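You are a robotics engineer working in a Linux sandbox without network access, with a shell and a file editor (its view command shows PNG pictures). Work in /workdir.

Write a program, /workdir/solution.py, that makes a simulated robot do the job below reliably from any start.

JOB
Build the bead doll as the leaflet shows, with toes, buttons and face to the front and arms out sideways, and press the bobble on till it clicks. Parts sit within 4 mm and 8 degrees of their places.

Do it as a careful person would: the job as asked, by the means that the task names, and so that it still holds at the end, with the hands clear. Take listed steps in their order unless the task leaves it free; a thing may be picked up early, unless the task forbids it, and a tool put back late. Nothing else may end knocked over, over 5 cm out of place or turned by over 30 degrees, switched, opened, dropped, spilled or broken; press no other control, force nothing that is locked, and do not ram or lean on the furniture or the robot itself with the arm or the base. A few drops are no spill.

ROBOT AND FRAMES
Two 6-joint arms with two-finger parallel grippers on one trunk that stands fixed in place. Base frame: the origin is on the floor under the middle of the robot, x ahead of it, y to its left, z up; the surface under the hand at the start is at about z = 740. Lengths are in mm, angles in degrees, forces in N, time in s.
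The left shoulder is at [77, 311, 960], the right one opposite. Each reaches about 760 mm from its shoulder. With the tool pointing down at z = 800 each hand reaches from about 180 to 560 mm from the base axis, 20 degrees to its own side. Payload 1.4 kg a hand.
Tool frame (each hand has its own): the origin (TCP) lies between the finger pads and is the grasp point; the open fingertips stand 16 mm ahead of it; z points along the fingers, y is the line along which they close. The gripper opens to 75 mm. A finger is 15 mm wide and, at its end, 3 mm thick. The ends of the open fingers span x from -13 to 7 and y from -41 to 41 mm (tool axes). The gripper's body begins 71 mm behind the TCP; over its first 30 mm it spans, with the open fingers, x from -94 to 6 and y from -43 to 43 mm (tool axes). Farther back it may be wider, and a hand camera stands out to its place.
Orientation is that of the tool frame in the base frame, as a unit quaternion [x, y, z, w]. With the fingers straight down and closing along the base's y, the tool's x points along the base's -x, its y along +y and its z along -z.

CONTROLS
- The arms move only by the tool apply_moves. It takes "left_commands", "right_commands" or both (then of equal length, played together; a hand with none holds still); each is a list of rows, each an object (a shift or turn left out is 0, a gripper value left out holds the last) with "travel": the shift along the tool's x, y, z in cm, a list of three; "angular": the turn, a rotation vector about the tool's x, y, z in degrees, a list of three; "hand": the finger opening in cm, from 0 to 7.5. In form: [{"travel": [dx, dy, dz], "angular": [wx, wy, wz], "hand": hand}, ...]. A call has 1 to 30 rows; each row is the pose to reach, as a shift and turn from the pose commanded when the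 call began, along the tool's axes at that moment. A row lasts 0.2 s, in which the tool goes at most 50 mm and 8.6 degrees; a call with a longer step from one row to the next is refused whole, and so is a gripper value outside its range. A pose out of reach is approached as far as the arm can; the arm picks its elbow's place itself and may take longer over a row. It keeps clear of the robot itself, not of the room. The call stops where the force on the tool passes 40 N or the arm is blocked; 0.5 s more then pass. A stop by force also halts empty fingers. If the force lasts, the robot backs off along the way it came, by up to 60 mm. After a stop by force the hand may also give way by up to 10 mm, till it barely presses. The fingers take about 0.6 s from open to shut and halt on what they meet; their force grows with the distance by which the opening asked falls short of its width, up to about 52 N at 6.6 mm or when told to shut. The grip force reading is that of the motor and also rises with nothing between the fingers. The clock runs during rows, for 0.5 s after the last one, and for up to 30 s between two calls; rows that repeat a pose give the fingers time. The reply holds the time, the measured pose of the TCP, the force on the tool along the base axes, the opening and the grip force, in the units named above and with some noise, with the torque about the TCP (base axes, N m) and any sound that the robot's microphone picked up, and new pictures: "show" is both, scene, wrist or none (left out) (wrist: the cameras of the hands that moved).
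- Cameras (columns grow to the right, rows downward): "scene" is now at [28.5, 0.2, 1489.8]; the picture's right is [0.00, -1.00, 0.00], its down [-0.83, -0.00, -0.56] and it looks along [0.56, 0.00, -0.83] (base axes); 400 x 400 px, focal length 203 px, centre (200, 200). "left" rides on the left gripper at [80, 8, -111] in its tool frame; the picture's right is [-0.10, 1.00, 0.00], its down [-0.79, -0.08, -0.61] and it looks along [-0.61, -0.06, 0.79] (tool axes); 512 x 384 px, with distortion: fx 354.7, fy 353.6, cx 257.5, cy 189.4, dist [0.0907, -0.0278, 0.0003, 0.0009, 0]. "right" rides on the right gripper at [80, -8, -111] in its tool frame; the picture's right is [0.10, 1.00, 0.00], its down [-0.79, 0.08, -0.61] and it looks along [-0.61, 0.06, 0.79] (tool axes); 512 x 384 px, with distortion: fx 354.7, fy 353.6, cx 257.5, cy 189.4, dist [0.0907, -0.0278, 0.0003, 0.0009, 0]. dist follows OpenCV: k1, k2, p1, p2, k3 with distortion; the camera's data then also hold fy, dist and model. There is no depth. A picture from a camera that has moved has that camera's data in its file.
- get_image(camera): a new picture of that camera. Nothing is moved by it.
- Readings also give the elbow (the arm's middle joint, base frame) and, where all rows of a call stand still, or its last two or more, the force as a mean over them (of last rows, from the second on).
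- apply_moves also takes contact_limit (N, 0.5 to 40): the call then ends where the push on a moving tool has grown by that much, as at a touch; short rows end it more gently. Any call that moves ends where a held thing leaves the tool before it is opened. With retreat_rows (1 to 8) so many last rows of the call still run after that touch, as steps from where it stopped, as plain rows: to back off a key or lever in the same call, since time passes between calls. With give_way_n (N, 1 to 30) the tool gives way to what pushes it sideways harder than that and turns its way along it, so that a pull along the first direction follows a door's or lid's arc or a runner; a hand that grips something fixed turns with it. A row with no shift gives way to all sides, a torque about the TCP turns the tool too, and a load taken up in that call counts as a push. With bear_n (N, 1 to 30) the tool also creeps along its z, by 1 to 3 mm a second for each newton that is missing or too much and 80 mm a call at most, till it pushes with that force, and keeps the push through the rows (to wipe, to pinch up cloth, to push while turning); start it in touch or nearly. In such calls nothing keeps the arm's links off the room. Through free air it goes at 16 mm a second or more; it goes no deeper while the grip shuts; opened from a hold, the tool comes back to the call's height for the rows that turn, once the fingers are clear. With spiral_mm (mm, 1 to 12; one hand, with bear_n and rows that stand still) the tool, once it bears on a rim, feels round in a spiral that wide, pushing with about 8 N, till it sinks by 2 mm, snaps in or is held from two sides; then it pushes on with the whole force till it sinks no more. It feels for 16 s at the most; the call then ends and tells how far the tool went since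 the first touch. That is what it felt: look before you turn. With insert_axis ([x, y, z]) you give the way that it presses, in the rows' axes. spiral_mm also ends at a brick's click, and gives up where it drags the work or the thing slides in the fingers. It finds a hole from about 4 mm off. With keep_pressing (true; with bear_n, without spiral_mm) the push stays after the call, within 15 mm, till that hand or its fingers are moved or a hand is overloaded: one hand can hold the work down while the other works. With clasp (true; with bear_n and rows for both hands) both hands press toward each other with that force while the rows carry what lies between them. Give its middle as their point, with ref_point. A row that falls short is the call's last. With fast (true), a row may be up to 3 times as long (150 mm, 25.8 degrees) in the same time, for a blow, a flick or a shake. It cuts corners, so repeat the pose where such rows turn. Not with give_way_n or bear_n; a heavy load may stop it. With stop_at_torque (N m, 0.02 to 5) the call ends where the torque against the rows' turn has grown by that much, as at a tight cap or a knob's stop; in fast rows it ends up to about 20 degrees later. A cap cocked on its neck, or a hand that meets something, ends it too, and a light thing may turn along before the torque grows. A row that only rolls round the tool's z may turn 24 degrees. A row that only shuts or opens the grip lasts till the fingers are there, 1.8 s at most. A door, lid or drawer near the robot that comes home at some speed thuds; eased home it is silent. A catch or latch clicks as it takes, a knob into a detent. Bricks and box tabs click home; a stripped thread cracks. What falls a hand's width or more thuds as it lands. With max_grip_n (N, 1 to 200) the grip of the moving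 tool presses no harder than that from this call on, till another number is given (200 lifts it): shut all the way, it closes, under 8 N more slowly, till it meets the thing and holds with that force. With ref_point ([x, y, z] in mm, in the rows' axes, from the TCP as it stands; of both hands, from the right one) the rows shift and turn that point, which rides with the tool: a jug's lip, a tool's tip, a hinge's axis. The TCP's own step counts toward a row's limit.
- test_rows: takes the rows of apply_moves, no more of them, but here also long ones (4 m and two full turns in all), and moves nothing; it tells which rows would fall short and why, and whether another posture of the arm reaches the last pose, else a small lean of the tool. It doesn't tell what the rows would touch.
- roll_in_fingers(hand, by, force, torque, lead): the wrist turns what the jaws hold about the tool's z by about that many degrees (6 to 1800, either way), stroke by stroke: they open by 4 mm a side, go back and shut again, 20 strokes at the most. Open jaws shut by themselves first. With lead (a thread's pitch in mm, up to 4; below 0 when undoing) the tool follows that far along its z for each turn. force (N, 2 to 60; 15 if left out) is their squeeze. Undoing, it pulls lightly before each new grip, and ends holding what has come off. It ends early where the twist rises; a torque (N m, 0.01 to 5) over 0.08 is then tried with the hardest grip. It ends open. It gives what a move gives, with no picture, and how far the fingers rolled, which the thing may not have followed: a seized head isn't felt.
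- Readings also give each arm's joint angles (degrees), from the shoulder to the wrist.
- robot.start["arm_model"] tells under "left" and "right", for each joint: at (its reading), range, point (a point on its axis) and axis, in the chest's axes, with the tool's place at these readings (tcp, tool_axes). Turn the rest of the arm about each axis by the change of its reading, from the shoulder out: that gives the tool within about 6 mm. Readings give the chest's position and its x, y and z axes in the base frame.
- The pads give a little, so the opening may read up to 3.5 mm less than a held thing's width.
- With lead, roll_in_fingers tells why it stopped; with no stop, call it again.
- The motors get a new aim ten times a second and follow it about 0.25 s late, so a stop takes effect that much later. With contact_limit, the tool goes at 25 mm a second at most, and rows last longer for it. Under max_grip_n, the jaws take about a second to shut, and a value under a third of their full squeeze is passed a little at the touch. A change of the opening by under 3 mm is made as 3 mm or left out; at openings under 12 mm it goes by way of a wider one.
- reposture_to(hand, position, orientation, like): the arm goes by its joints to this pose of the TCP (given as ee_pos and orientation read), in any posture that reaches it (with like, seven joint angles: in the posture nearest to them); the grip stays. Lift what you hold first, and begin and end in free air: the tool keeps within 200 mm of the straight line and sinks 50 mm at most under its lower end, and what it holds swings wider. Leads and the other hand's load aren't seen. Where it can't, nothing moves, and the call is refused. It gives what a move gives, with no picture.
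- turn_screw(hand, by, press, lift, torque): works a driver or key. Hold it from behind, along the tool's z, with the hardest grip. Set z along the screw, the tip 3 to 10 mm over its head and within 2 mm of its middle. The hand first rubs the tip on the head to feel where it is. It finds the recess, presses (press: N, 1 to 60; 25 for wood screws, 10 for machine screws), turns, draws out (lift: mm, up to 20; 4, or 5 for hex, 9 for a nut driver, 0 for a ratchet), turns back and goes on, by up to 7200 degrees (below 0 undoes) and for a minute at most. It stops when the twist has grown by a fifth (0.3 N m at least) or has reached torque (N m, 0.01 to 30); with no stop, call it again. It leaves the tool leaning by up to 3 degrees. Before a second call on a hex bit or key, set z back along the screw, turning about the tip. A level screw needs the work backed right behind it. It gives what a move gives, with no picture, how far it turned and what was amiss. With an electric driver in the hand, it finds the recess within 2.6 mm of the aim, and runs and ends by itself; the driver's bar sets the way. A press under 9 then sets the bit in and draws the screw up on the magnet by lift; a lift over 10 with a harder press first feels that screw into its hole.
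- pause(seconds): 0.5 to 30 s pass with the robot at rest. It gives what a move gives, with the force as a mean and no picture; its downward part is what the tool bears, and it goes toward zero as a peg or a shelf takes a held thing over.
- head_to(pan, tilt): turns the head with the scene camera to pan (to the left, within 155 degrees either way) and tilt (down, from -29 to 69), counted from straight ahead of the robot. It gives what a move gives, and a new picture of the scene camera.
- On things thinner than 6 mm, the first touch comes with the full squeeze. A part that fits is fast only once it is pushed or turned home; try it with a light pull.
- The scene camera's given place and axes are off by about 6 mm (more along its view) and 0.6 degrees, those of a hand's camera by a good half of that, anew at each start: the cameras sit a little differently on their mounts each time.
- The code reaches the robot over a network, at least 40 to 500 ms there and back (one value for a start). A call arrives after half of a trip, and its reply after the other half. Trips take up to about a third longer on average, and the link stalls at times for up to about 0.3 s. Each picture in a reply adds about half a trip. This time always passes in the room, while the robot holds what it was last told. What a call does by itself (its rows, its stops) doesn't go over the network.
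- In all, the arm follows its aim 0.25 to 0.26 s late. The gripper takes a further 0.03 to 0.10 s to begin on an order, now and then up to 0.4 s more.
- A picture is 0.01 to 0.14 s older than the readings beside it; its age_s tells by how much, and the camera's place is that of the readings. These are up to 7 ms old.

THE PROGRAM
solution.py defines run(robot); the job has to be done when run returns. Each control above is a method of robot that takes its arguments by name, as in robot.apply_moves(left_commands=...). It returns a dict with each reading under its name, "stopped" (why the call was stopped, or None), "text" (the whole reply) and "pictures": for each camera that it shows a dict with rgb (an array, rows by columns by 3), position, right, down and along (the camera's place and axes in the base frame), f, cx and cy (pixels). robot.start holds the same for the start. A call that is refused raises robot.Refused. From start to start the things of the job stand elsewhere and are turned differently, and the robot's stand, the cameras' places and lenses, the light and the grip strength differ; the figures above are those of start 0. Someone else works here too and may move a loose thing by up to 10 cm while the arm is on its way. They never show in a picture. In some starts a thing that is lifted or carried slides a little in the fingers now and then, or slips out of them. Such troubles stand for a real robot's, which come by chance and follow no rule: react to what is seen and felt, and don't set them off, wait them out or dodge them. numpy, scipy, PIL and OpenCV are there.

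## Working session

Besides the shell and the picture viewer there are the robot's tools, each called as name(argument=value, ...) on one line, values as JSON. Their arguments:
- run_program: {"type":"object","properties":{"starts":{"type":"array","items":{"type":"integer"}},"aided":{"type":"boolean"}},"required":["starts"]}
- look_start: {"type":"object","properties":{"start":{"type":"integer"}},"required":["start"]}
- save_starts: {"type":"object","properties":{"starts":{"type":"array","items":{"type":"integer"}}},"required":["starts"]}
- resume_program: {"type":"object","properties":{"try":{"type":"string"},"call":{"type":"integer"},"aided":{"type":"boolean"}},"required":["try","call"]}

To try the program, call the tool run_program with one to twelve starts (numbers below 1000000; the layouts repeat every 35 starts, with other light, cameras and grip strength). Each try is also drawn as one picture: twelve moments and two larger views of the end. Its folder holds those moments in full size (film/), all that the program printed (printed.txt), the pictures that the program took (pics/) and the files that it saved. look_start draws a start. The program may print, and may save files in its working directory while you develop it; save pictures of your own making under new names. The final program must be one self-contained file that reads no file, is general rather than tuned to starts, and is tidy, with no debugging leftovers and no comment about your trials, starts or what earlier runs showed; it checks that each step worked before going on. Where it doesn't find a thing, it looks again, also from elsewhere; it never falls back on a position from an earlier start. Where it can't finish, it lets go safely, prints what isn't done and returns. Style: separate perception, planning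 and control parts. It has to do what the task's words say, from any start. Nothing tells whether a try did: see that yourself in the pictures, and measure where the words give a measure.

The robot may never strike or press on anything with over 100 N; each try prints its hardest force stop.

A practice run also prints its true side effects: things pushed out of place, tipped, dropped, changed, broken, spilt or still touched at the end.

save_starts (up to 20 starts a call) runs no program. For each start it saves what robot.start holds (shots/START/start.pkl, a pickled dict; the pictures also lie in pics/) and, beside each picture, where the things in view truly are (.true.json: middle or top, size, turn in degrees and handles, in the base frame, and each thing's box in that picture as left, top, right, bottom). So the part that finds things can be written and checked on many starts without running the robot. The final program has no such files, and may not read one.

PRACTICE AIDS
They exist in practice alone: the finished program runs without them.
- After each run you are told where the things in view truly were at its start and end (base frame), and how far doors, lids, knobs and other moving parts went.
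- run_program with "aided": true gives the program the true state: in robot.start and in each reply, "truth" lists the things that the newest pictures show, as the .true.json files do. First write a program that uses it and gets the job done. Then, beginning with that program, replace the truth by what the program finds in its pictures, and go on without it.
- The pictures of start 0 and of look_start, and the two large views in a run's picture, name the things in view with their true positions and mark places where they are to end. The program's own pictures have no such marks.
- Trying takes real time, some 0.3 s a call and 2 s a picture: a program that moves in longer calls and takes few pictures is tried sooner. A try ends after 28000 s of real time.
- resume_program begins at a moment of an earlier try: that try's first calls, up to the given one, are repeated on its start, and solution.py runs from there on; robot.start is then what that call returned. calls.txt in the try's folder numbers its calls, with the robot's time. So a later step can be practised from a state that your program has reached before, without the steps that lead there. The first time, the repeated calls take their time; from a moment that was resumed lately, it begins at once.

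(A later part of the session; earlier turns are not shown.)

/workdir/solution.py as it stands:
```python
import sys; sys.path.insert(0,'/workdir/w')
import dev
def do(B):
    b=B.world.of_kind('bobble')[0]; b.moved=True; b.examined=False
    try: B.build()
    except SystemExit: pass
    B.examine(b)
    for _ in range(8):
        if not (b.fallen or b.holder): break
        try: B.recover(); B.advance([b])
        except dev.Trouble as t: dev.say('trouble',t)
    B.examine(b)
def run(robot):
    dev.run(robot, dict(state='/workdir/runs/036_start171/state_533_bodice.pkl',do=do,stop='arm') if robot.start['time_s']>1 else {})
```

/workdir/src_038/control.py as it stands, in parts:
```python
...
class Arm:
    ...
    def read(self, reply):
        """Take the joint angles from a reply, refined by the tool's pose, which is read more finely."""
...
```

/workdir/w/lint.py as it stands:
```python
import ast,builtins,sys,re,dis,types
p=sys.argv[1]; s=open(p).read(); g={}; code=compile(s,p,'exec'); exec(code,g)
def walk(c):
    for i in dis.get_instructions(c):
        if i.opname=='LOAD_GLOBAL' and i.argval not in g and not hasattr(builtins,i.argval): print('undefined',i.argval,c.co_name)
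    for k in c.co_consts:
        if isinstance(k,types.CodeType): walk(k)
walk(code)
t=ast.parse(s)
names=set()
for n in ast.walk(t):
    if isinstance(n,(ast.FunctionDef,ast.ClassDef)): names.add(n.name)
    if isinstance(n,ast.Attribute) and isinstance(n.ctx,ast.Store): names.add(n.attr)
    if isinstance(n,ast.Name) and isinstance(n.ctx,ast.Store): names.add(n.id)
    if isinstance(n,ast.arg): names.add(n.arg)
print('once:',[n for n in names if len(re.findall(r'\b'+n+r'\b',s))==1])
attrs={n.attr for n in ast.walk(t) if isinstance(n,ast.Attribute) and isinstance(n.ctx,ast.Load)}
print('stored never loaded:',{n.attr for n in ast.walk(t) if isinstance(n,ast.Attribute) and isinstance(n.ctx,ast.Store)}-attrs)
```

```bash
cd /workdir; export OMP_NUM_THREADS=1 OPENBLAS_NUM_THREADS=1; python w/build.py; python w/lint.py solution.py; cp solution.py w/sol_039.py; python -c "import solution" && grep -n "open(\|note\|DEV\|truth\|pickle" solution.py | head
```

```text
2957 lines 0 long
once: ['__len__', 'run']
stored never loaded: set()
1056:        """Correct the filter by a part's place in the picture, or note that the part is not where it should be."""
2222:        """Command these postures one after the other, and note the sounds that are heard."""
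2882:        """After trouble: get the empty hands clear, and note what was lost."""
```

run_program(starts=[210,211,212,213,214,215,216,217,218,219,220,221], aided=false)

```text
start 210: the program ran to its end; ended at 2110 s after 1092 calls; force stops 0; side effects: none; picture: runs/039_start210/film.png
truly, at the start (base frame, mm): doll plinth middle [508.0, 14.0, 783.0], turned -86.0 degrees; doll shoe middle [478.0, 336.0, 747.0], turned -161.0 degrees; striped doll stocking middle [338.0, -204.0, 758.0], turned -163.0 degrees; doll shoe middle [487.0, 186.0, 747.0], turned -176.0 degrees; striped doll stocking middle [674.0, 189.0, 758.0], turned -117.0 degrees; doll skirt middle [419.0, 223.0, 827.0], turned -131.0 degrees; doll flounce middle [461.0, -139.0, 747.0], turned 150.0 degrees; doll sash middle [525.0, 303.0, 744.0], turned 126.0 degrees; doll bodice middle [314.0, 17.0, 758.0], turned 44.0 degrees; doll arm middle [580.0, -97.0, 780.0], turned -130.0 degrees; doll arm middle [623.0, -46.0, 780.0], turned 50.0 degrees; doll ruff middle [371.0, 103.0, 744.0], turned 137.0 degrees; doll head middle [450.0, 138.0, 756.0], turned 136.0 degrees; doll wig middle [569.0, 135.0, 757.0], turned -118.0 degrees; doll hat middle [553.0, -197.0, 748.0], turned -103.0 degrees; hat bobble middle [409.0, -55.0, 749.0], turned -104.0 degrees
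truly, at the end (base frame, mm): doll plinth middle [508.0, 14.0, 783.0], turned -86.0 degrees; doll skirt middle [508.0, 13.0, 894.0], turned -87.0 degrees; doll flounce middle [508.0, 13.0, 854.0], turned 173.0 degrees; doll sash middle [508.0, 14.0, 866.0], turned 74.0 degrees; doll bodice middle [508.0, 13.0, 888.0], turned -84.0 degrees; doll arm middle [505.0, 46.0, 879.0], turned 95.0 degrees; doll ruff middle [508.0, 13.0, 910.0], turned -170.0 degrees; doll head middle [508.0, 13.0, 931.0], turned -85.0 degrees; doll wig middle [508.0, 14.0, 937.0], turned -85.0 degrees; doll hat middle [507.0, 13.0, 962.0], turned -66.0 degrees; hat bobble middle [508.0, 13.0, 981.0], turned -78.0 degrees
truly, parts that move: pink kit box right lid wing turns from 90 (shut) to 0 (open) degrees: 0 at the start, 0 to 0 on the way, 0 at the end; pink kit box lid flap turns from 90 (shut) to 0 (open) degrees: 0 at the start, 0 to 0 on the way, 0 at the end; pink kit box lid turns from 90 (shut) to 0 (open) degrees: 0 at the start, 0 to 0 on the way, 0 at the end; pink kit box left lid wing turns from 90 (shut) to 0 (open) degrees: 0 at the start, 0 to 0 on the way, 0 at the end; pink kit box right back ear turns from 90 (shut) to 0 (open) degrees: 0 at the start, 0 to 0 on the way, 0 at the end; pink kit box back wall turns from 90 (shut) to 0 (open) degrees: -0 at the start, -0 to -0 on the way, -0 at the end; pink kit box right side turns from 90 (shut) to 0 (open) degrees: -0 at the start, -0 to -0 on the way, -0 at the end; pink kit box left back ear turns from 90 (shut) to 0 (open) degrees: 0 at the start, 0 to 0 on the way, 0 at the end
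The doll is built and the bobble has clicked.

start 211: the program ran to its end; ended at 2043 s after 1032 calls; force stops 0; side effects: none; picture: runs/039_start211/film.png
truly, at the start (base frame, mm): doll plinth middle [504.0, 31.0, 783.0], turned -101.0 degrees; doll shoe middle [313.0, -101.0, 747.0], turned -42.0 degrees; striped doll stocking middle [269.0, -127.0, 758.0], turned -121.0 degrees; doll shoe middle [376.0, -37.0, 747.0], turned -99.0 degrees; striped doll stocking middle [411.0, 95.0, 758.0], turned -59.0 degrees; doll skirt middle [570.0, 158.0, 827.0], turned 20.0 degrees; doll flounce middle [549.0, -112.0, 747.0], turned -99.0 degrees; doll sash middle [360.0, 63.0, 744.0], turned -166.0 degrees; doll bodice middle [400.0, -208.0, 758.0], turned -180.0 degrees; doll arm middle [554.0, -109.0, 762.0], turned -32.0 degrees; doll arm middle [653.0, 1.0, 780.0], turned 92.0 degrees; doll ruff middle [355.0, 148.0, 744.0], turned 58.0 degrees; doll head middle [422.0, 192.0, 756.0], turned -77.0 degrees; doll wig middle [456.0, 347.0, 757.0], turned 15.0 degrees; doll hat middle [425.0, -115.0, 748.0], turned 45.0 degrees; hat bobble middle [356.0, -125.0, 749.0], turned 129.0 degrees
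truly, at the end (base frame, mm): doll plinth middle [505.0, 31.0, 783.0], turned -101.0 degrees; doll skirt middle [504.0, 31.0, 894.0], turned 79.0 degrees; doll flounce middle [505.0, 31.0, 854.0], turned -106.0 degrees; doll sash middle [504.0, 31.0, 866.0], turned -97.0 degrees; doll bodice middle [504.0, 31.0, 888.0], turned -101.0 degrees; doll arm middle [498.0, -2.0, 879.0], turned -100.0 degrees; doll arm middle [511.0, 64.0, 879.0], turned 76.0 degrees; doll ruff middle [503.0, 31.0, 910.0], turned 27.0 degrees; doll head middle [503.0, 31.0, 931.0], turned -101.0 degrees; doll wig middle [504.0, 31.0, 937.0], turned -101.0 degrees; doll hat middle [504.0, 32.0, 962.0], turned 108.0 degrees; hat bobble middle [504.0, 31.0, 981.0], turned 159.0 degrees
truly, parts that move: pink kit box lid flap turns from 90 (shut) to 0 (open) degrees: 0 at the start, 0 to 0 on the way, 0 at the end; pink kit box right lid wing turns from 90 (shut) to 0 (open) degrees: 0 at the start, 0 to 0 on the way, 0 at the end; pink kit box right back ear turns from 90 (shut) to 0 (open) degrees: 0 at the start, 0 to 0 on the way, 0 at the end
The doll is built and the bobble has clicked.

start 212: the program ran to its end; ended at 2369 s after 1013 calls; force stops 0; side effects: none; picture: runs/039_start212/film.png
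truly, at the start (base frame, mm): doll plinth middle [393.0, 132.0, 783.0], turned -52.0 degrees; doll shoe middle [260.0, 210.0, 747.0], turned 96.0 degrees; striped doll stocking middle [404.0, 18.0, 758.0], turned -176.0 degrees; doll shoe middle [315.0, 8.0, 747.0], turned -67.0 degrees; striped doll stocking middle [285.0, -63.0, 758.0], turned 108.0 degrees; doll skirt middle [349.0, 289.0, 827.0], turned 76.0 degrees; doll flounce middle [516.0, 67.0, 747.0], turned -88.0 degrees; doll sash middle [411.0, 394.0, 744.0], turned 23.0 degrees; doll bodice middle [323.0, -121.0, 758.0], turned -153.0 degrees; doll arm middle [591.0, 154.0, 780.0], turned -20.0 degrees; doll arm middle [528.0, 177.0, 780.0], turned 160.0 degrees; doll ruff middle [336.0, 383.0, 744.0], turned -133.0 degrees; doll head middle [238.0, 98.0, 756.0], turned 25.0 degrees; doll wig middle [185.0, 253.0, 757.0], turned 79.0 degrees; doll hat middle [451.0, -134.0, 748.0], turned -143.0 degrees; hat bobble middle [388.0, -47.0, 749.0], turned 148.0 degrees
truly, at the end (base frame, mm): doll plinth middle [393.0, 132.0, 783.0], turned -52.0 degrees; doll shoe middle [377.0, 138.0, 763.0], turned -51.0 degrees; striped doll stocking middle [402.0, 120.0, 789.0], turned 152.0 degrees; doll shoe middle [396.0, 114.0, 763.0], turned -50.0 degrees; striped doll stocking middle [384.0, 144.0, 789.0], turned 138.0 degrees; doll skirt middle [393.0, 132.0, 894.0], turned 128.0 degrees; doll flounce middle [392.0, 132.0, 854.0], turned -174.0 degrees; doll sash middle [393.0, 132.0, 866.0], turned -108.0 degrees; doll bodice middle [392.0, 133.0, 888.0], turned -52.0 degrees; doll arm middle [372.0, 159.0, 879.0], turned 127.0 degrees; doll ruff middle [392.0, 132.0, 910.0], turned 105.0 degrees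; doll head middle [393.0, 132.0, 931.0], turned -53.0 degrees; doll wig middle [393.0, 132.0, 937.0], turned -53.0 degrees; doll hat middle [392.0, 132.0, 962.0], turned -74.0 degrees; hat bobble middle [393.0, 132.0, 981.0], turned 96.0 degrees; pink kit box right lid wing middle [189.0, 493.0, 741.0], turned to 0.0 degrees (shut 90.0, open 0.0)
truly, parts that move: pink kit box lid flap turns from 90 (shut) to 0 (open) degrees: 0 at the start, 0 to 0 on the way, 0 at the end; pink kit box right lid wing turns from 90 (shut) to 0 (open) degrees: 0 at the start, 0 to 0 on the way, 0 at the end; pink kit box lid turns from 90 (shut) to 0 (open) degrees: 0 at the start, 0 to 0 on the way, 0 at the end; pink kit box right back ear turns from 90 (shut) to 0 (open) degrees: 0 at the start, 0 to 0 on the way, 0 at the end; pink kit box back wall turns from 90 (shut) to 0 (open) degrees: -0 at the start, -0 to -0 on the way, -0 at the end; pink kit box left lid wing turns from 90 (shut) to 0 (open) degrees: 0 at the start, 0 to 0 on the way, 0 at the end; pink kit box right side turns from 90 (shut) to 0 (open) degrees: -0 at the start, -0 to -0 on the way, -0 at the end; pink kit box left back ear turns from 90 (shut) to 0 (open) degrees: 0 at the start, 0 to 0 on the way, 0 at the end
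The doll is built and the bobble has clicked.

start 213: the program ran to its end; ended at 2299 s after 1204 calls; force stops 0; side effects: none; picture: runs/039_start213/film.png
truly, at the start (base frame, mm): doll plinth middle [516.0, 79.0, 783.0], turned -100.0 degrees; doll shoe middle [627.0, 149.0, 747.0], turned -98.0 degrees; striped doll stocking middle [607.0, 206.0, 758.0], turned -151.0 degrees; doll shoe middle [373.0, 51.0, 747.0], turned -161.0 degrees; striped doll stocking middle [311.0, 202.0, 758.0], turned 77.0 degrees; doll skirt middle [683.0, 222.0, 827.0], turned -159.0 degrees; doll flounce middle [311.0, -88.0, 747.0], turned -122.0 degrees; doll sash middle [540.0, 255.0, 744.0], turned 93.0 degrees; doll bodice middle [290.0, 24.0, 758.0], turned 52.0 degrees; doll arm middle [634.0, -80.0, 780.0], turned -74.0 degrees; doll arm middle [615.0, -16.0, 780.0], turned 106.0 degrees; doll ruff middle [460.0, 206.0, 744.0], turned -70.0 degrees; doll head middle [322.0, 106.0, 756.0], turned 61.0 degrees; doll wig middle [511.0, 368.0, 757.0], turned 125.0 degrees; doll hat middle [445.0, -114.0, 748.0], turned -126.0 degrees; hat bobble middle [429.0, -40.0, 749.0], turned 35.0 degrees
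truly, at the end (base frame, mm): doll plinth middle [516.0, 79.0, 783.0], turned -100.0 degrees; doll shoe middle [510.0, 96.0, 763.0], turned -98.0 degrees; striped doll stocking middle [519.0, 95.0, 789.0], turned -162.0 degrees; doll shoe middle [504.0, 65.0, 763.0], turned -98.0 degrees; striped doll stocking middle [514.0, 64.0, 789.0], turned 68.0 degrees; doll skirt middle [516.0, 79.0, 894.0], turned -101.0 degrees; doll flounce middle [516.0, 79.0, 854.0], turned -90.0 degrees; doll sash middle [516.0, 79.0, 866.0], turned 114.0 degrees; doll bodice middle [516.0, 78.0, 888.0], turned -99.0 degrees; doll arm middle [511.0, 45.0, 879.0], turned -99.0 degrees; doll arm middle [522.0, 111.0, 879.0], turned 79.0 degrees; doll ruff middle [516.0, 78.0, 910.0], turned -86.0 degrees; doll head middle [516.0, 79.0, 931.0], turned -101.0 degrees; doll wig middle [517.0, 79.0, 937.0], turned -100.0 degrees; doll hat middle [516.0, 78.0, 962.0], turned -54.0 degrees; hat bobble middle [516.0, 79.0, 981.0], turned 76.0 degrees
truly, parts that move: pink kit box lid flap turns from 90 (shut) to 0 (open) degrees: 0 at the start, 0 to 0 on the way, 0 at the end; pink kit box right lid wing turns from 90 (shut) to 0 (open) degrees: 0 at the start, 0 to 0 on the way, 0 at the end; pink kit box lid turns from 90 (shut) to 0 (open) degrees: 0 at the start, 0 to 0 on the way, 0 at the end; pink kit box right back ear turns from 90 (shut) to 0 (open) degrees: 0 at the start, 0 to 0 on the way, 0 at the end; pink kit box left lid wing turns from 90 (shut) to 0 (open) degrees: 0 at the start, 0 to 0 on the way, 0 at the end
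The doll is built and the bobble has clicked.

start 214: the program ran to its end; ended at 1896 s after 1031 calls; force stops 0; side effects: none; picture: runs/039_start214/film.png
truly, at the start (base frame, mm): doll plinth middle [513.0, 76.0, 783.0], turned -54.0 degrees; doll shoe middle [258.0, 67.0, 747.0], turned 79.0 degrees; striped doll stocking middle [364.0, -66.0, 758.0], turned 173.0 degrees; doll shoe middle [449.0, -96.0, 747.0], turned 22.0 degrees; striped doll stocking middle [319.0, 65.0, 758.0], turned 142.0 degrees; doll skirt middle [352.0, 316.0, 827.0], turned -152.0 degrees; doll flounce middle [617.0, 9.0, 747.0], turned -54.0 degrees; doll sash middle [324.0, 228.0, 744.0], turned -156.0 degrees; doll bodice middle [489.0, -226.0, 758.0], turned 85.0 degrees; doll arm middle [604.0, 170.0, 780.0], turned -29.0 degrees; doll arm middle [546.0, 203.0, 780.0], turned 151.0 degrees; doll ruff middle [356.0, 154.0, 744.0], turned -126.0 degrees; doll head middle [374.0, -11.0, 756.0], turned 4.0 degrees; doll wig middle [477.0, 303.0, 757.0], turned -69.0 degrees; doll hat middle [602.0, -79.0, 748.0], turned -10.0 degrees; hat bobble middle [598.0, -143.0, 749.0], turned 166.0 degrees
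truly, at the end (base frame, mm): doll plinth middle [513.0, 76.0, 783.0], turned -54.0 degrees; doll skirt middle [512.0, 76.0, 894.0], turned 126.0 degrees; doll flounce middle [512.0, 76.0, 854.0], turned -48.0 degrees; doll sash middle [513.0, 76.0, 866.0], turned 114.0 degrees; doll bodice middle [512.0, 76.0, 888.0], turned -56.0 degrees; doll arm middle [493.0, 104.0, 879.0], turned 126.0 degrees; doll ruff middle [513.0, 76.0, 910.0], turned -136.0 degrees; doll head middle [512.0, 75.0, 931.0], turned -55.0 degrees; doll wig middle [513.0, 76.0, 937.0], turned -55.0 degrees; doll hat middle [512.0, 76.0, 962.0], turned 35.0 degrees; hat bobble middle [512.0, 76.0, 981.0], turned -178.0 degrees; pink kit box right back ear middle [223.0, 517.0, 741.0], turned to 0.0 degrees (shut 90.0, open 0.0); pink kit box right lid wing middle [290.0, 443.0, 741.0], turned to 0.0 degrees (shut 90.0, open 0.0); pink kit box lid middle [361.0, 498.0, 741.0], turned to 0.0 degrees (shut 90.0, open 0.0); pink kit box back wall middle [305.0, 575.0, 741.0], turned to -0.0 degrees (shut 90.0, open 0.0); pink kit box right side middle [165.0, 597.0, 741.0], turned to -0.0 degrees (shut 90.0, open 0.0)
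truly, parts that move: pink kit box right lid wing turns from 90 (shut) to 0 (open) degrees: 0 at the start, 0 to 0 on the way, 0 at the end; pink kit box lid turns from 90 (shut) to 0 (open) degrees: 0 at the start, 0 to 0 on the way, 0 at the end; pink kit box lid flap turns from 90 (shut) to 0 (open) degrees: 0 at the start, 0 to 0 on the way, 0 at the end; pink kit box right back ear turns from 90 (shut) to 0 (open) degrees: 0 at the start, 0 to 0 on the way, 0 at the end; pink kit box back wall turns from 90 (shut) to 0 (open) degrees: -0 at the start, -0 to -0 on the way, -0 at the end; pink kit box right side turns from 90 (shut) to 0 (open) degrees: -0 at the start, -0 to -0 on the way, -0 at the end; pink kit box left lid wing turns from 90 (shut) to 0 (open) degrees: 0 at the start, 0 to 0 on the way, 0 at the end
The doll is built and the bobble has clicked.

start 215: the program ran to its end; ended at 2095 s after 1059 calls; force stops 0; side effects: none; picture: runs/039_start215/film.png
truly, at the start (base frame, mm): doll plinth middle [513.0, -40.0, 783.0], turned -57.0 degrees; doll shoe middle [346.0, -48.0, 747.0], turned 10.0 degrees; striped doll stocking middle [395.0, -3.0, 758.0], turned -91.0 degrees; doll shoe middle [368.0, -131.0, 747.0], turned 14.0 degrees; doll skirt middle [430.0, 110.0, 827.0], turned 89.0 degrees; doll flounce middle [459.0, -194.0, 747.0], turned -163.0 degrees; doll sash middle [363.0, 111.0, 744.0], turned 1.0 degrees; doll bodice middle [291.0, -15.0, 758.0], turned -86.0 degrees; doll arm middle [652.0, 19.0, 780.0], turned -52.0 degrees; doll arm middle [610.0, 71.0, 780.0], turned 128.0 degrees; doll ruff middle [252.0, 67.0, 744.0], turned 26.0 degrees; doll head middle [454.0, -273.0, 756.0], turned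 -90.0 degrees; doll wig middle [419.0, 190.0, 757.0], turned -123.0 degrees; doll hat middle [598.0, -187.0, 748.0], turned -168.0 degrees; hat bobble middle [504.0, -261.0, 749.0], turned 127.0 degrees; pink kit box right lid wing middle [290.0, 343.0, 741.0], turned to 0.0 degrees (shut 90.0, open 0.0)
truly, at the end (base frame, mm): doll plinth middle [513.0, -40.0, 783.0], turned -57.0 degrees; doll skirt middle [513.0, -39.0, 894.0], turned 122.0 degrees; doll flounce middle [513.0, -40.0, 854.0], turned -110.0 degrees; doll bodice middle [513.0, -39.0, 888.0], turned -56.0 degrees; doll arm middle [494.0, -11.0, 879.0], turned 121.0 degrees; doll ruff middle [513.0, -40.0, 910.0], turned -91.0 degrees; doll head middle [513.0, -39.0, 931.0], turned -56.0 degrees; doll wig middle [514.0, -39.0, 937.0], turned -57.0 degrees; doll hat middle [513.0, -40.0, 962.0], turned -127.0 degrees; hat bobble middle [513.0, -39.0, 981.0], turned -161.0 degrees; pink kit box right back ear middle [223.0, 417.0, 741.0], turned to 0.0 degrees (shut 90.0, open 0.0); pink kit box right side middle [165.0, 497.0, 741.0], turned to -0.0 degrees (shut 90.0, open 0.0); pink kit box back wall middle [305.0, 475.0, 741.0], turned to -0.0 degrees (shut 90.0, open 0.0); pink kit box middle [246.0, 556.0, 741.0], turned -144.0 degrees; pink kit box right lid wing middle [290.0, 343.0, 741.0], turned to 0.0 degrees (shut 90.0, open 0.0); pink kit box lid middle [361.0, 398.0, 741.0], turned to 0.0 degrees (shut 90.0, open 0.0)
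truly, parts that move: pink kit box right lid wing turns from 90 (shut) to 0 (open) degrees: 0 at the start, 0 to 0 on the way, 0 at the end; pink kit box right back ear turns from 90 (shut) to 0 (open) degrees: 0 at the start, 0 to 0 on the way, 0 at the end; pink kit box left lid wing turns from 90 (shut) to 0 (open) degrees: 0 at the start, 0 to 0 on the way, 0 at the end; pink kit box lid turns from 90 (shut) to 0 (open) degrees: 0 at the start, 0 to 0 on the way, 0 at the end; pink kit box lid flap turns from 90 (shut) to 0 (open) degrees: 0 at the start, 0 to 0 on the way, 0 at the end; pink kit box right side turns from 90 (shut) to 0 (open) degrees: -0 at the start, -0 to -0 on the way, -0 at the end; pink kit box back wall turns from 90 (shut) to 0 (open) degrees: -0 at the start, -0 to -0 on the way, -0 at the end
The doll is built and the bobble has clicked.

start 216: the program ran to its end; ended at 2169 s after 1119 calls; force stops 0; side effects: none; picture: runs/039_start216/film.png
truly, at the start (base frame, mm): doll plinth middle [463.0, 126.0, 783.0], turned -54.0 degrees; doll shoe middle [253.0, 55.0, 747.0], turned 156.0 degrees; striped doll stocking middle [356.0, 161.0, 758.0], turned -138.0 degrees; doll shoe middle [355.0, 46.0, 747.0], turned -178.0 degrees; striped doll stocking middle [354.0, 117.0, 758.0], turned -163.0 degrees; doll skirt middle [463.0, 325.0, 827.0], turned 178.0 degrees; doll flounce middle [564.0, -45.0, 747.0], turned 52.0 degrees; doll sash middle [377.0, 242.0, 744.0], turned 43.0 degrees; doll bodice middle [381.0, -116.0, 758.0], turned 101.0 degrees; doll arm middle [635.0, 157.0, 780.0], turned -29.0 degrees; doll arm middle [576.0, 190.0, 780.0], turned 151.0 degrees; doll ruff middle [239.0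, 258.0, 744.0], turned -180.0 degrees; doll head middle [204.0, 114.0, 756.0], turned -88.0 degrees; doll wig middle [390.0, 332.0, 757.0], turned -82.0 degrees; doll hat middle [470.0, -140.0, 748.0], turned 123.0 degrees; hat bobble middle [432.0, -23.0, 749.0], turned -158.0 degrees
truly, at the end (base frame, mm): doll plinth middle [463.0, 126.0, 783.0], turned -54.0 degrees; doll skirt middle [463.0, 126.0, 894.0], turned 125.0 degrees; doll flounce middle [463.0, 126.0, 854.0], turned 63.0 degrees; doll sash middle [463.0, 126.0, 866.0], turned 107.0 degrees; doll bodice middle [463.0, 126.0, 888.0], turned -51.0 degrees; doll arm middle [442.0, 153.0, 879.0], turned 125.0 degrees; doll ruff middle [463.0, 125.0, 910.0], turned 118.0 degrees; doll head middle [463.0, 126.0, 931.0], turned -52.0 degrees; doll wig middle [463.0, 126.0, 937.0], turned -53.0 degrees; doll hat middle [462.0, 126.0, 962.0], turned 180.0 degrees; hat bobble middle [463.0, 126.0, 981.0], turned -142.0 degrees; pink kit box right lid wing middle [240.0, 493.0, 741.0], turned to 0.0 degrees (shut 90.0, open 0.0); pink kit box lid middle [311.0, 548.0, 741.0], turned to 0.0 degrees (shut 90.0, open 0.0); pink kit box right back ear middle [173.0, 567.0, 741.0], turned to 0.0 degrees (shut 90.0, open 0.0); pink kit box lid flap middle [364.0, 475.0, 741.0], turned to 0.0 degrees (shut 90.0, open 0.0); pink kit box back wall middle [255.0, 625.0, 741.0], turned to -0.0 degrees (shut 90.0, open 0.0)
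truly, parts that move: pink kit box right lid wing turns from 90 (shut) to 0 (open) degrees: 0 at the start, 0 to 0 on the way, 0 at the end; pink kit box lid flap turns from 90 (shut) to 0 (open) degrees: 0 at the start, 0 to 0 on the way, 0 at the end; pink kit box lid turns from 90 (shut) to 0 (open) degrees: 0 at the start, 0 to 0 on the way, 0 at the end; pink kit box right back ear turns from 90 (shut) to 0 (open) degrees: 0 at the start, 0 to 0 on the way, 0 at the end; pink kit box back wall turns from 90 (shut) to 0 (open) degrees: -0 at the start, -0 to -0 on the way, -0 at the end
The doll is built and the bobble has clicked.

start 217: the program ran to its end; ended at 765 s after 351 calls; force stops 0; side effects: none; picture: runs/039_start217/film.png
truly, at the start (base frame, mm): doll plinth middle [463.0, 126.0, 783.0], turned -54.0 degrees; doll shoe middle [307.0, -22.0, 747.0], turned 64.0 degrees; striped doll stocking middle [353.0, -112.0, 758.0], turned -52.0 degrees; doll shoe middle [398.0, -56.0, 747.0], turned 49.0 degrees; striped doll stocking middle [349.0, 263.0, 758.0], turned -64.0 degrees; doll skirt middle [454.0, 255.0, 827.0], turned -13.0 degrees; doll flounce middle [510.0, -26.0, 747.0], turned -48.0 degrees; doll sash middle [332.0, 135.0, 744.0], turned -102.0 degrees; doll bodice middle [426.0, 12.0, 758.0], turned 5.0 degrees; doll arm middle [501.0, -11.0, 753.0], turned -67.0 degrees; doll arm middle [559.0, 219.0, 780.0], turned 119.0 degrees; doll ruff middle [193.0, 178.0, 744.0], turned -71.0 degrees; doll head middle [425.0, 344.0, 756.0], turned -68.0 degrees; doll wig middle [334.0, 67.0, 757.0], turned -15.0 degrees; doll hat middle [613.0, 20.0, 748.0], turned -26.0 degrees; hat bobble middle [501.0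, -114.0, 749.0], turned 97.0 degrees
truly, at the end (base frame, mm): doll plinth middle [463.0, 126.0, 783.0], turned -54.0 degrees; doll shoe middle [464.0, 108.0, 763.0], turned -52.0 degrees; striped doll stocking middle [454.0, 139.0, 789.0], turned -161.0 degrees; doll skirt middle [463.0, 126.0, 894.0], turned -54.0 degrees; doll flounce middle [510.0, -26.0, 747.0], turned -48.0 degrees; doll bodice middle [426.0, 12.0, 758.0], turned 5.0 degrees; doll arm middle [501.0, -11.0, 753.0], turned -67.0 degrees; doll arm middle [559.0, 219.0, 780.0], turned 119.0 degrees; doll ruff middle [193.0, 178.0, 744.0], turned -71.0 degrees; doll head middle [425.0, 344.0, 756.0], turned -68.0 degrees; doll wig middle [334.0, 67.0, 757.0], turned -15.0 degrees; doll hat middle [613.0, 20.0, 748.0], turned -26.0 degrees; hat bobble middle [501.0, -114.0, 749.0], turned 97.0 degrees; pink kit box right lid wing middle [239.0, 493.0, 741.0], turned to 0.0 degrees (shut 90.0, open 0.0); pink kit box right back ear middle [173.0, 567.0, 741.0], turned to 0.0 degrees (shut 90.0, open 0.0); pink kit box lid middle [310.0, 548.0, 741.0], turned to 0.0 degrees (shut 90.0, open 0.0)
truly, parts that move: pink kit box right lid wing turns from 90 (shut) to 0 (open) degrees: 0 at the start, 0 to 0 on the way, 0 at the end; pink kit box lid turns from 90 (shut) to 0 (open) degrees: 0 at the start, 0 to 0 on the way, 0 at the end; pink kit box right back ear turns from 90 (shut) to 0 (open) degrees: 0 at the start, 0 to 0 on the way, 0 at the end; pink kit box lid flap turns from 90 (shut) to 0 (open) degrees: 0 at the start, 0 to 0 on the way, 0 at the end
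Giving up: there is no way to put the arm aside.
Not done: flounce, sash, bodice, arm, ruff, head, wig, hat, bobble.

start 218: the program ran to its end; ended at 2066 s after 1168 calls; force stops 0; side effects: none; picture: runs/039_start218/film.png
truly, at the start (base frame, mm): doll plinth middle [510.0, 54.0, 783.0], turned -44.0 degrees; doll shoe middle [471.0, -211.0, 747.0], turned 63.0 degrees; doll shoe middle [324.0, -40.0, 747.0], turned -78.0 degrees; striped doll stocking middle [472.0, -161.0, 758.0], turned 55.0 degrees; doll skirt middle [324.0, 289.0, 827.0], turned -144.0 degrees; doll flounce middle [333.0, 103.0, 747.0], turned -172.0 degrees; doll sash middle [436.0, 175.0, 744.0], turned -57.0 degrees; doll bodice middle [402.0, -72.0, 758.0], turned -24.0 degrees; doll arm middle [649.0, 82.0, 780.0], turned -46.0 degrees; doll arm middle [603.0, 130.0, 780.0], turned 134.0 degrees; doll ruff middle [496.0, 381.0, 744.0], turned -1.0 degrees; doll head middle [543.0, -72.0, 756.0], turned 21.0 degrees; doll wig middle [502.0, 296.0, 757.0], turned -81.0 degrees; doll hat middle [655.0, -24.0, 748.0], turned -64.0 degrees; hat bobble middle [520.0, -174.0, 749.0], turned 3.0 degrees; arm rest middle [626.0, 106.0, 773.0], turned -46.0 degrees
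truly, at the end (base frame, mm): doll plinth middle [510.0, 54.0, 783.0], turned -44.0 degrees; doll skirt middle [510.0, 55.0, 894.0], turned 134.0 degrees; doll flounce middle [509.0, 55.0, 854.0], turned -113.0 degrees; doll sash middle [510.0, 54.0, 866.0], turned -122.0 degrees; doll bodice middle [510.0, 54.0, 888.0], turned -46.0 degrees; doll arm middle [487.0, 79.0, 879.0], turned 134.0 degrees; doll ruff middle [510.0, 54.0, 910.0], turned -132.0 degrees; doll head middle [510.0, 55.0, 931.0], turned -46.0 degrees; doll wig middle [510.0, 55.0, 937.0], turned -45.0 degrees; doll hat middle [509.0, 54.0, 962.0], turned -33.0 degrees; hat bobble middle [510.0, 55.0, 981.0], turned 50.0 degrees; pink kit box right back ear middle [223.0, 517.0, 741.0], turned to 0.0 degrees (shut 90.0, open 0.0); pink kit box right lid wing middle [290.0, 443.0, 741.0], turned to 0.0 degrees (shut 90.0, open 0.0); pink kit box back wall middle [305.0, 575.0, 741.0], turned to -0.0 degrees (shut 90.0, open 0.0); pink kit box right side middle [165.0, 597.0, 741.0], turned to -0.0 degrees (shut 90.0, open 0.0); pink kit box lid middle [361.0, 498.0, 741.0], turned to 0.0 degrees (shut 90.0, open 0.0)
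truly, parts that move: pink kit box right lid wing turns from 90 (shut) to 0 (open) degrees: 0 at the start, 0 to 0 on the way, 0 at the end; pink kit box lid turns from 90 (shut) to 0 (open) degrees: 0 at the start, 0 to 0 on the way, 0 at the end; pink kit box lid flap turns from 90 (shut) to 0 (open) degrees: 0 at the start, 0 to 0 on the way, 0 at the end; pink kit box right back ear turns from 90 (shut) to 0 (open) degrees: 0 at the start, 0 to 0 on the way, 0 at the end; pink kit box back wall turns from 90 (shut) to 0 (open) degrees: -0 at the start, -0 to -0 on the way, -0 at the end; pink kit box right side turns from 90 (shut) to 0 (open) degrees: -0 at the start, -0 to -0 on the way, -0 at the end; pink kit box left lid wing turns from 90 (shut) to 0 (open) degrees: 0 at the start, 0 to 0 on the way, 0 at the end; pink kit box right front ear turns from 90 (shut) to 0 (open) degrees: -0 at the start, -0 to -0 on the way, -0 at the end
The doll is built and the bobble has clicked.

start 219: the program ran to its end; ended at 2027 s after 1067 calls; force stops 0; side effects: none; picture: runs/039_start219/film.png
truly, at the start (base frame, mm): doll plinth middle [463.0, 26.0, 783.0], turned -56.0 degrees; doll shoe middle [236.0, 71.0, 747.0], turned 13.0 degrees; striped doll stocking middle [585.0, -117.0, 758.0], turned -108.0 degrees; doll shoe middle [323.0, 46.0, 747.0], turned 66.0 degrees; striped doll stocking middle [264.0, -59.0, 758.0], turned 140.0 degrees; doll skirt middle [445.0, 157.0, 827.0], turned -78.0 degrees; doll flounce middle [510.0, -119.0, 747.0], turned -75.0 degrees; doll sash middle [495.0, 269.0, 744.0], turned -89.0 degrees; doll bodice middle [405.0, -206.0, 758.0], turned 106.0 degrees; doll arm middle [561.0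, -50.0, 748.0], turned -106.0 degrees; doll arm middle [563.0, 114.0, 780.0], turned 125.0 degrees; doll ruff middle [324.0, 174.0, 744.0], turned -156.0 degrees; doll head middle [337.0, -76.0, 756.0], turned 73.0 degrees; doll wig middle [392.0, 261.0, 757.0], turned -69.0 degrees; doll hat middle [444.0, -296.0, 748.0], turned 45.0 degrees; hat bobble middle [514.0, -234.0, 749.0], turned 120.0 degrees
truly, at the end (base frame, mm): doll plinth middle [463.0, 26.0, 783.0], turned -56.0 degrees; doll skirt middle [463.0, 26.0, 894.0], turned -57.0 degrees; doll flounce middle [464.0, 26.0, 854.0], turned -26.0 degrees; doll sash middle [463.0, 26.0, 866.0], turned -165.0 degrees; doll bodice middle [463.0, 27.0, 888.0], turned -55.0 degrees; doll arm middle [444.0, 54.0, 879.0], turned 124.0 degrees; doll ruff middle [464.0, 26.0, 910.0], turned -128.0 degrees; doll head middle [463.0, 27.0, 931.0], turned -56.0 degrees; doll wig middle [464.0, 27.0, 937.0], turned -56.0 degrees; doll hat middle [463.0, 26.0, 962.0], turned 98.0 degrees; hat bobble middle [463.0, 26.0, 981.0], turned -171.0 degrees; pink kit box back wall middle [255.0, 525.0, 741.0], turned to -0.0 degrees (shut 90.0, open 0.0); pink kit box right lid wing middle [240.0, 393.0, 741.0], turned to 0.0 degrees (shut 90.0, open 0.0); pink kit box lid middle [311.0, 448.0, 741.0], turned to 0.0 degrees (shut 90.0, open 0.0); pink kit box middle [196.0, 606.0, 741.0], turned -144.0 degrees; pink kit box left lid wing middle [385.0, 499.0, 741.0], turned to 0.0 degrees (shut 90.0, open 0.0)
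truly, parts that move: pink kit box right lid wing turns from 90 (shut) to 0 (open) degrees: 0 at the start, 0 to 0 on the way, 0 at the end; pink kit box lid flap turns from 90 (shut) to 0 (open) degrees: 0 at the start, 0 to 0 on the way, 0 at the end; pink kit box back wall turns from 90 (shut) to 0 (open) degrees: -0 at the start, -0 to -0 on the way, -0 at the end; pink kit box lid turns from 90 (shut) to 0 (open) degrees: 0 at the start, 0 to 0 on the way, 0 at the end; pink kit box right back ear turns from 90 (shut) to 0 (open) degrees: 0 at the start, 0 to 0 on the way, 0 at the end; pink kit box right side turns from 90 (shut) to 0 (open) degrees: -0 at the start, -0 to -0 on the way, -0 at the end; pink kit box left lid wing turns from 90 (shut) to 0 (open) degrees: 0 at the start, 0 to 0 on the way, 0 at the end
The doll is built and the bobble has clicked.

start 220: the program ran to its end; ended at 2002 s after 947 calls; force stops 0; side effects: none; picture: runs/039_start220/film.png
truly, at the start (base frame, mm): doll plinth middle [463.0, 26.0, 783.0], turned -54.0 degrees; doll shoe middle [370.0, -127.0, 747.0], turned 120.0 degrees; striped doll stocking middle [444.0, -239.0, 758.0], turned 98.0 degrees; doll shoe middle [266.0, -81.0, 747.0], turned -19.0 degrees; striped doll stocking middle [399.0, -187.0, 758.0], turned 91.0 degrees; doll skirt middle [394.0, 266.0, 827.0], turned -2.0 degrees; doll flounce middle [325.0, 103.0, 747.0], turned -117.0 degrees; doll bodice middle [471.0, -173.0, 758.0], turned -144.0 degrees; doll arm middle [578.0, 50.0, 780.0], turned -72.0 degrees; doll arm middle [557.0, 114.0, 780.0], turned 108.0 degrees; doll ruff middle [244.0, 101.0, 744.0], turned 54.0 degrees; doll head middle [307.0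, 3.0, 756.0], turned -37.0 degrees; doll wig middle [237.0, 174.0, 757.0], turned 88.0 degrees; doll hat middle [602.0, -77.0, 748.0], turned -71.0 degrees; hat bobble middle [558.0, -198.0, 749.0], turned -45.0 degrees; pink kit box lid flap middle [364.0, 375.0, 741.0], turned to 0.0 degrees (shut 90.0, open 0.0)
truly, at the end (base frame, mm): doll plinth middle [464.0, 23.0, 783.0], turned -53.0 degrees; doll skirt middle [464.0, 23.0, 894.0], turned -53.0 degrees; doll flounce middle [464.0, 23.0, 854.0], turned -157.0 degrees; doll sash middle [464.0, 23.0, 866.0], turned 137.0 degrees; doll bodice middle [464.0, 23.0, 888.0], turned -54.0 degrees; doll arm middle [444.0, 50.0, 879.0], turned 126.0 degrees; doll ruff middle [464.0, 23.0, 910.0], turned 142.0 degrees; doll head middle [463.0, 23.0, 931.0], turned -51.0 degrees; doll wig middle [464.0, 23.0, 937.0], turned -54.0 degrees; doll hat middle [463.0, 23.0, 962.0], turned -32.0 degrees; hat bobble middle [464.0, 23.0, 981.0], turned 14.0 degrees; pink kit box back wall middle [255.0, 525.0, 741.0], turned to -0.0 degrees (shut 90.0, open 0.0); pink kit box right lid wing middle [240.0, 393.0, 741.0], turned to 0.0 degrees (shut 90.0, open 0.0); pink kit box lid middle [311.0, 448.0, 741.0], turned to 0.0 degrees (shut 90.0, open 0.0); pink kit box middle [196.0, 606.0, 741.0], turned -144.0 degrees; pink kit box left lid wing middle [385.0, 499.0, 741.0], turned to 0.0 degrees (shut 90.0, open 0.0)
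truly, parts that move: pink kit box lid flap turns from 90 (shut) to 0 (open) degrees: 0 at the start, 0 to 0 on the way, 0 at the end; pink kit box right lid wing turns from 90 (shut) to 0 (open) degrees: 0 at the start, 0 to 0 on the way, 0 at the end; pink kit box lid turns from 90 (shut) to 0 (open) degrees: 0 at the start, 0 to 0 on the way, 0 at the end; pink kit box left lid wing turns from 90 (shut) to 0 (open) degrees: 0 at the start, 0 to 0 on the way, 0 at the end; pink kit box back wall turns from 90 (shut) to 0 (open) degrees: -0 at the start, -0 to -0 on the way, -0 at the end; pink kit box right side turns from 90 (shut) to 0 (open) degrees: -0 at the start, -0 to -0 on the way, -0 at the end; pink kit box right back ear turns from 90 (shut) to 0 (open) degrees: 0 at the start, 0 to 0 on the way, 0 at the end
The doll is built and the bobble has clicked.

start 221: the program ran to its end; ended at 2303 s after 1152 calls; force stops 0; side effects: none; picture: runs/039_start221/film.png
truly, at the start (base frame, mm): doll plinth middle [504.0, -7.0, 783.0], turned -98.0 degrees; doll shoe middle [376.0, 146.0, 747.0], turned -179.0 degrees; striped doll stocking middle [401.0, -57.0, 758.0], turned -106.0 degrees; doll shoe middle [347.0, 75.0, 747.0], turned 180.0 degrees; striped doll stocking middle [349.0, -42.0, 758.0], turned 8.0 degrees; doll skirt middle [613.0, 233.0, 827.0], turned -155.0 degrees; doll flounce middle [523.0, -143.0, 747.0], turned -100.0 degrees; doll bodice middle [373.0, -111.0, 758.0], turned 109.0 degrees; doll arm middle [659.0, -56.0, 780.0], turned -80.0 degrees; doll arm middle [647.0, 10.0, 780.0], turned 100.0 degrees; doll ruff middle [429.0, 104.0, 744.0], turned -14.0 degrees; doll head middle [428.0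, 216.0, 756.0], turned 136.0 degrees; doll wig middle [536.0, 170.0, 757.0], turned -112.0 degrees; doll hat middle [452.0, -227.0, 748.0], turned -116.0 degrees; hat bobble middle [325.0, -156.0, 749.0], turned -149.0 degrees; arm rest middle [653.0, -23.0, 773.0], turned -80.0 degrees
truly, at the end (base frame, mm): doll plinth middle [504.0, -7.0, 783.0], turned -98.0 degrees; doll skirt middle [505.0, -7.0, 894.0], turned -98.0 degrees; doll flounce middle [505.0, -7.0, 854.0], turned -135.0 degrees; doll sash middle [505.0, -7.0, 866.0], turned -19.0 degrees; doll bodice middle [505.0, -7.0, 888.0], turned -97.0 degrees; doll arm middle [501.0, -41.0, 879.0], turned -100.0 degrees; doll arm middle [509.0, 26.0, 879.0], turned 80.0 degrees; doll ruff middle [505.0, -7.0, 910.0], turned -27.0 degrees; doll head middle [505.0, -7.0, 931.0], turned -97.0 degrees; doll wig middle [505.0, -7.0, 937.0], turned -99.0 degrees; doll hat middle [505.0, -7.0, 962.0], turned -84.0 degrees; hat bobble middle [505.0, -7.0, 981.0], turned -126.0 degrees
truly, parts that move: pink kit box right lid wing turns from 90 (shut) to 0 (open) degrees: 0 at the start, 0 to 0 on the way, 0 at the end; pink kit box lid flap turns from 90 (shut) to 0 (open) degrees: 0 at the start, 0 to 0 on the way, 0 at the end; pink kit box lid turns from 90 (shut) to 0 (open) degrees: 0 at the start, 0 to 0 on the way, 0 at the end; pink kit box back wall turns from 90 (shut) to 0 (open) degrees: -0 at the start, -0 to -0 on the way, -0 at the end; pink kit box right back ear turns from 90 (shut) to 0 (open) degrees: 0 at the start, 0 to 0 on the way, 0 at the end; pink kit box left lid wing turns from 90 (shut) to 0 (open) degrees: 0 at the start, 0 to 0 on the way, 0 at the end
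The doll is built and the bobble has clicked.
```

```bash
cd /workdir; ls runs/039_start210 runs/039_start210/film; ls runs/039_start210/pics | tail -12; tail -3 runs/039_start210/calls.txt | cut -c1-200; ls runs/039_start217/pics | tail -40 | tr '\n' ' '
```

```text
runs/039_start210:
calls.txt
film
film.png
pics
printed.txt
solution.py

runs/039_start210/film:
00_0s.png
01_55s.png
02_142s.png
03_207s.png
04_322s.png
05_503s.png
06_769s.png
07_1001s.png
08_1234s.png
09_1447s.png
10_1796s.png
11_2110s.png
982_left.json
982_left.png
987_left.json
987_left.png
989_left.json
989_left.png
994_right.json
994_right.png
996_left.json
996_left.png
997_right.json
997_right.png
1090 2102.4 s apply_moves
1091 2103.2 s apply_moves
1092 2109.7 s apply_moves
281_right.json 281_right.png 300_right.json 300_right.png 308_left.json 308_left.png 318_left.json 318_left.png 321_left.json 321_left.png 324_left.json 324_left.png 328_left.json 328_left.png 335_left.json 335_left.png 337_left.json 337_left.png 343_left.json 343_left.png 345_left.json 345_left.png 349_right.json 349_right.png 351_left.json 351_left.png 352_right.json 352_right.png 359_right.json 359_right.png 363_left.json 363_left.png 380_left.json 380_left.png 384_right.json 384_right.png 388_right.json 388_right.png 392_right.json 392_right.png 
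```

View /workdir/runs/039_start217/film.png

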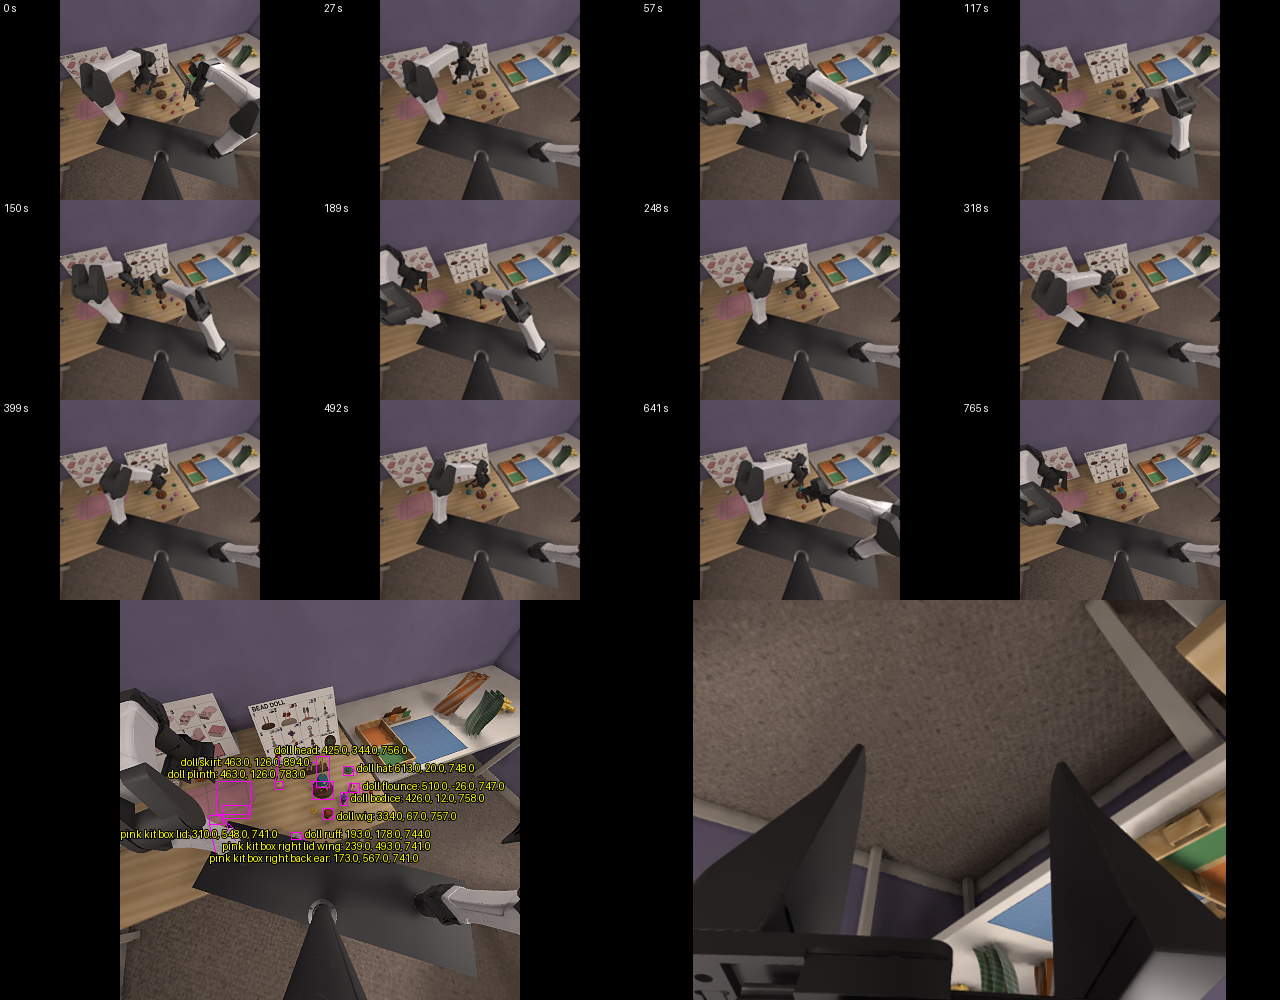

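```bash
cd /workdir; python - <<'E'
import cv2,glob,numpy as np
fs=sorted((int(f.split('/')[-1].split('_')[0]),f) for f in glob.glob('/workdir/runs/039_start217/pics/*.png'))
ims=[cv2.imread(f) for k,f in fs[-6:]]
cv2.imwrite('/workdir/w/a.png',np.vstack([np.hstack(ims[:3]),np.hstack(ims[3:])]))
E
cat > w/ends.py <<'E'
import cv2,glob,numpy as np,sys
rows=[]
for d in sorted(glob.glob(f'/workdir/runs/{sys.argv[1]}_start*')):
    if 'built' not in open(d+'/printed.txt').read(): continue
    fs=sorted((int(f.split('/')[-1].split('_')[0]),f) for f in glob.glob(d+'/pics/*.png'))
    ims=[cv2.resize(cv2.imread(f),(256,192),interpolation=cv2.INTER_AREA) for k,f in fs[-4:]]
    cv2.putText(ims[0],d[-3:],(3,16),0,.6,(0,255,255),2); rows.append(np.hstack(ims))
while len(rows)%2: rows.append(rows[0]*0)
cv2.imwrite('/workdir/w/b.png',np.vstack([np.hstack(rows[i:i+2]) for i in range(0,len(rows),2)]))
E
python w/ends.py 039
```

```text
(no output)
```

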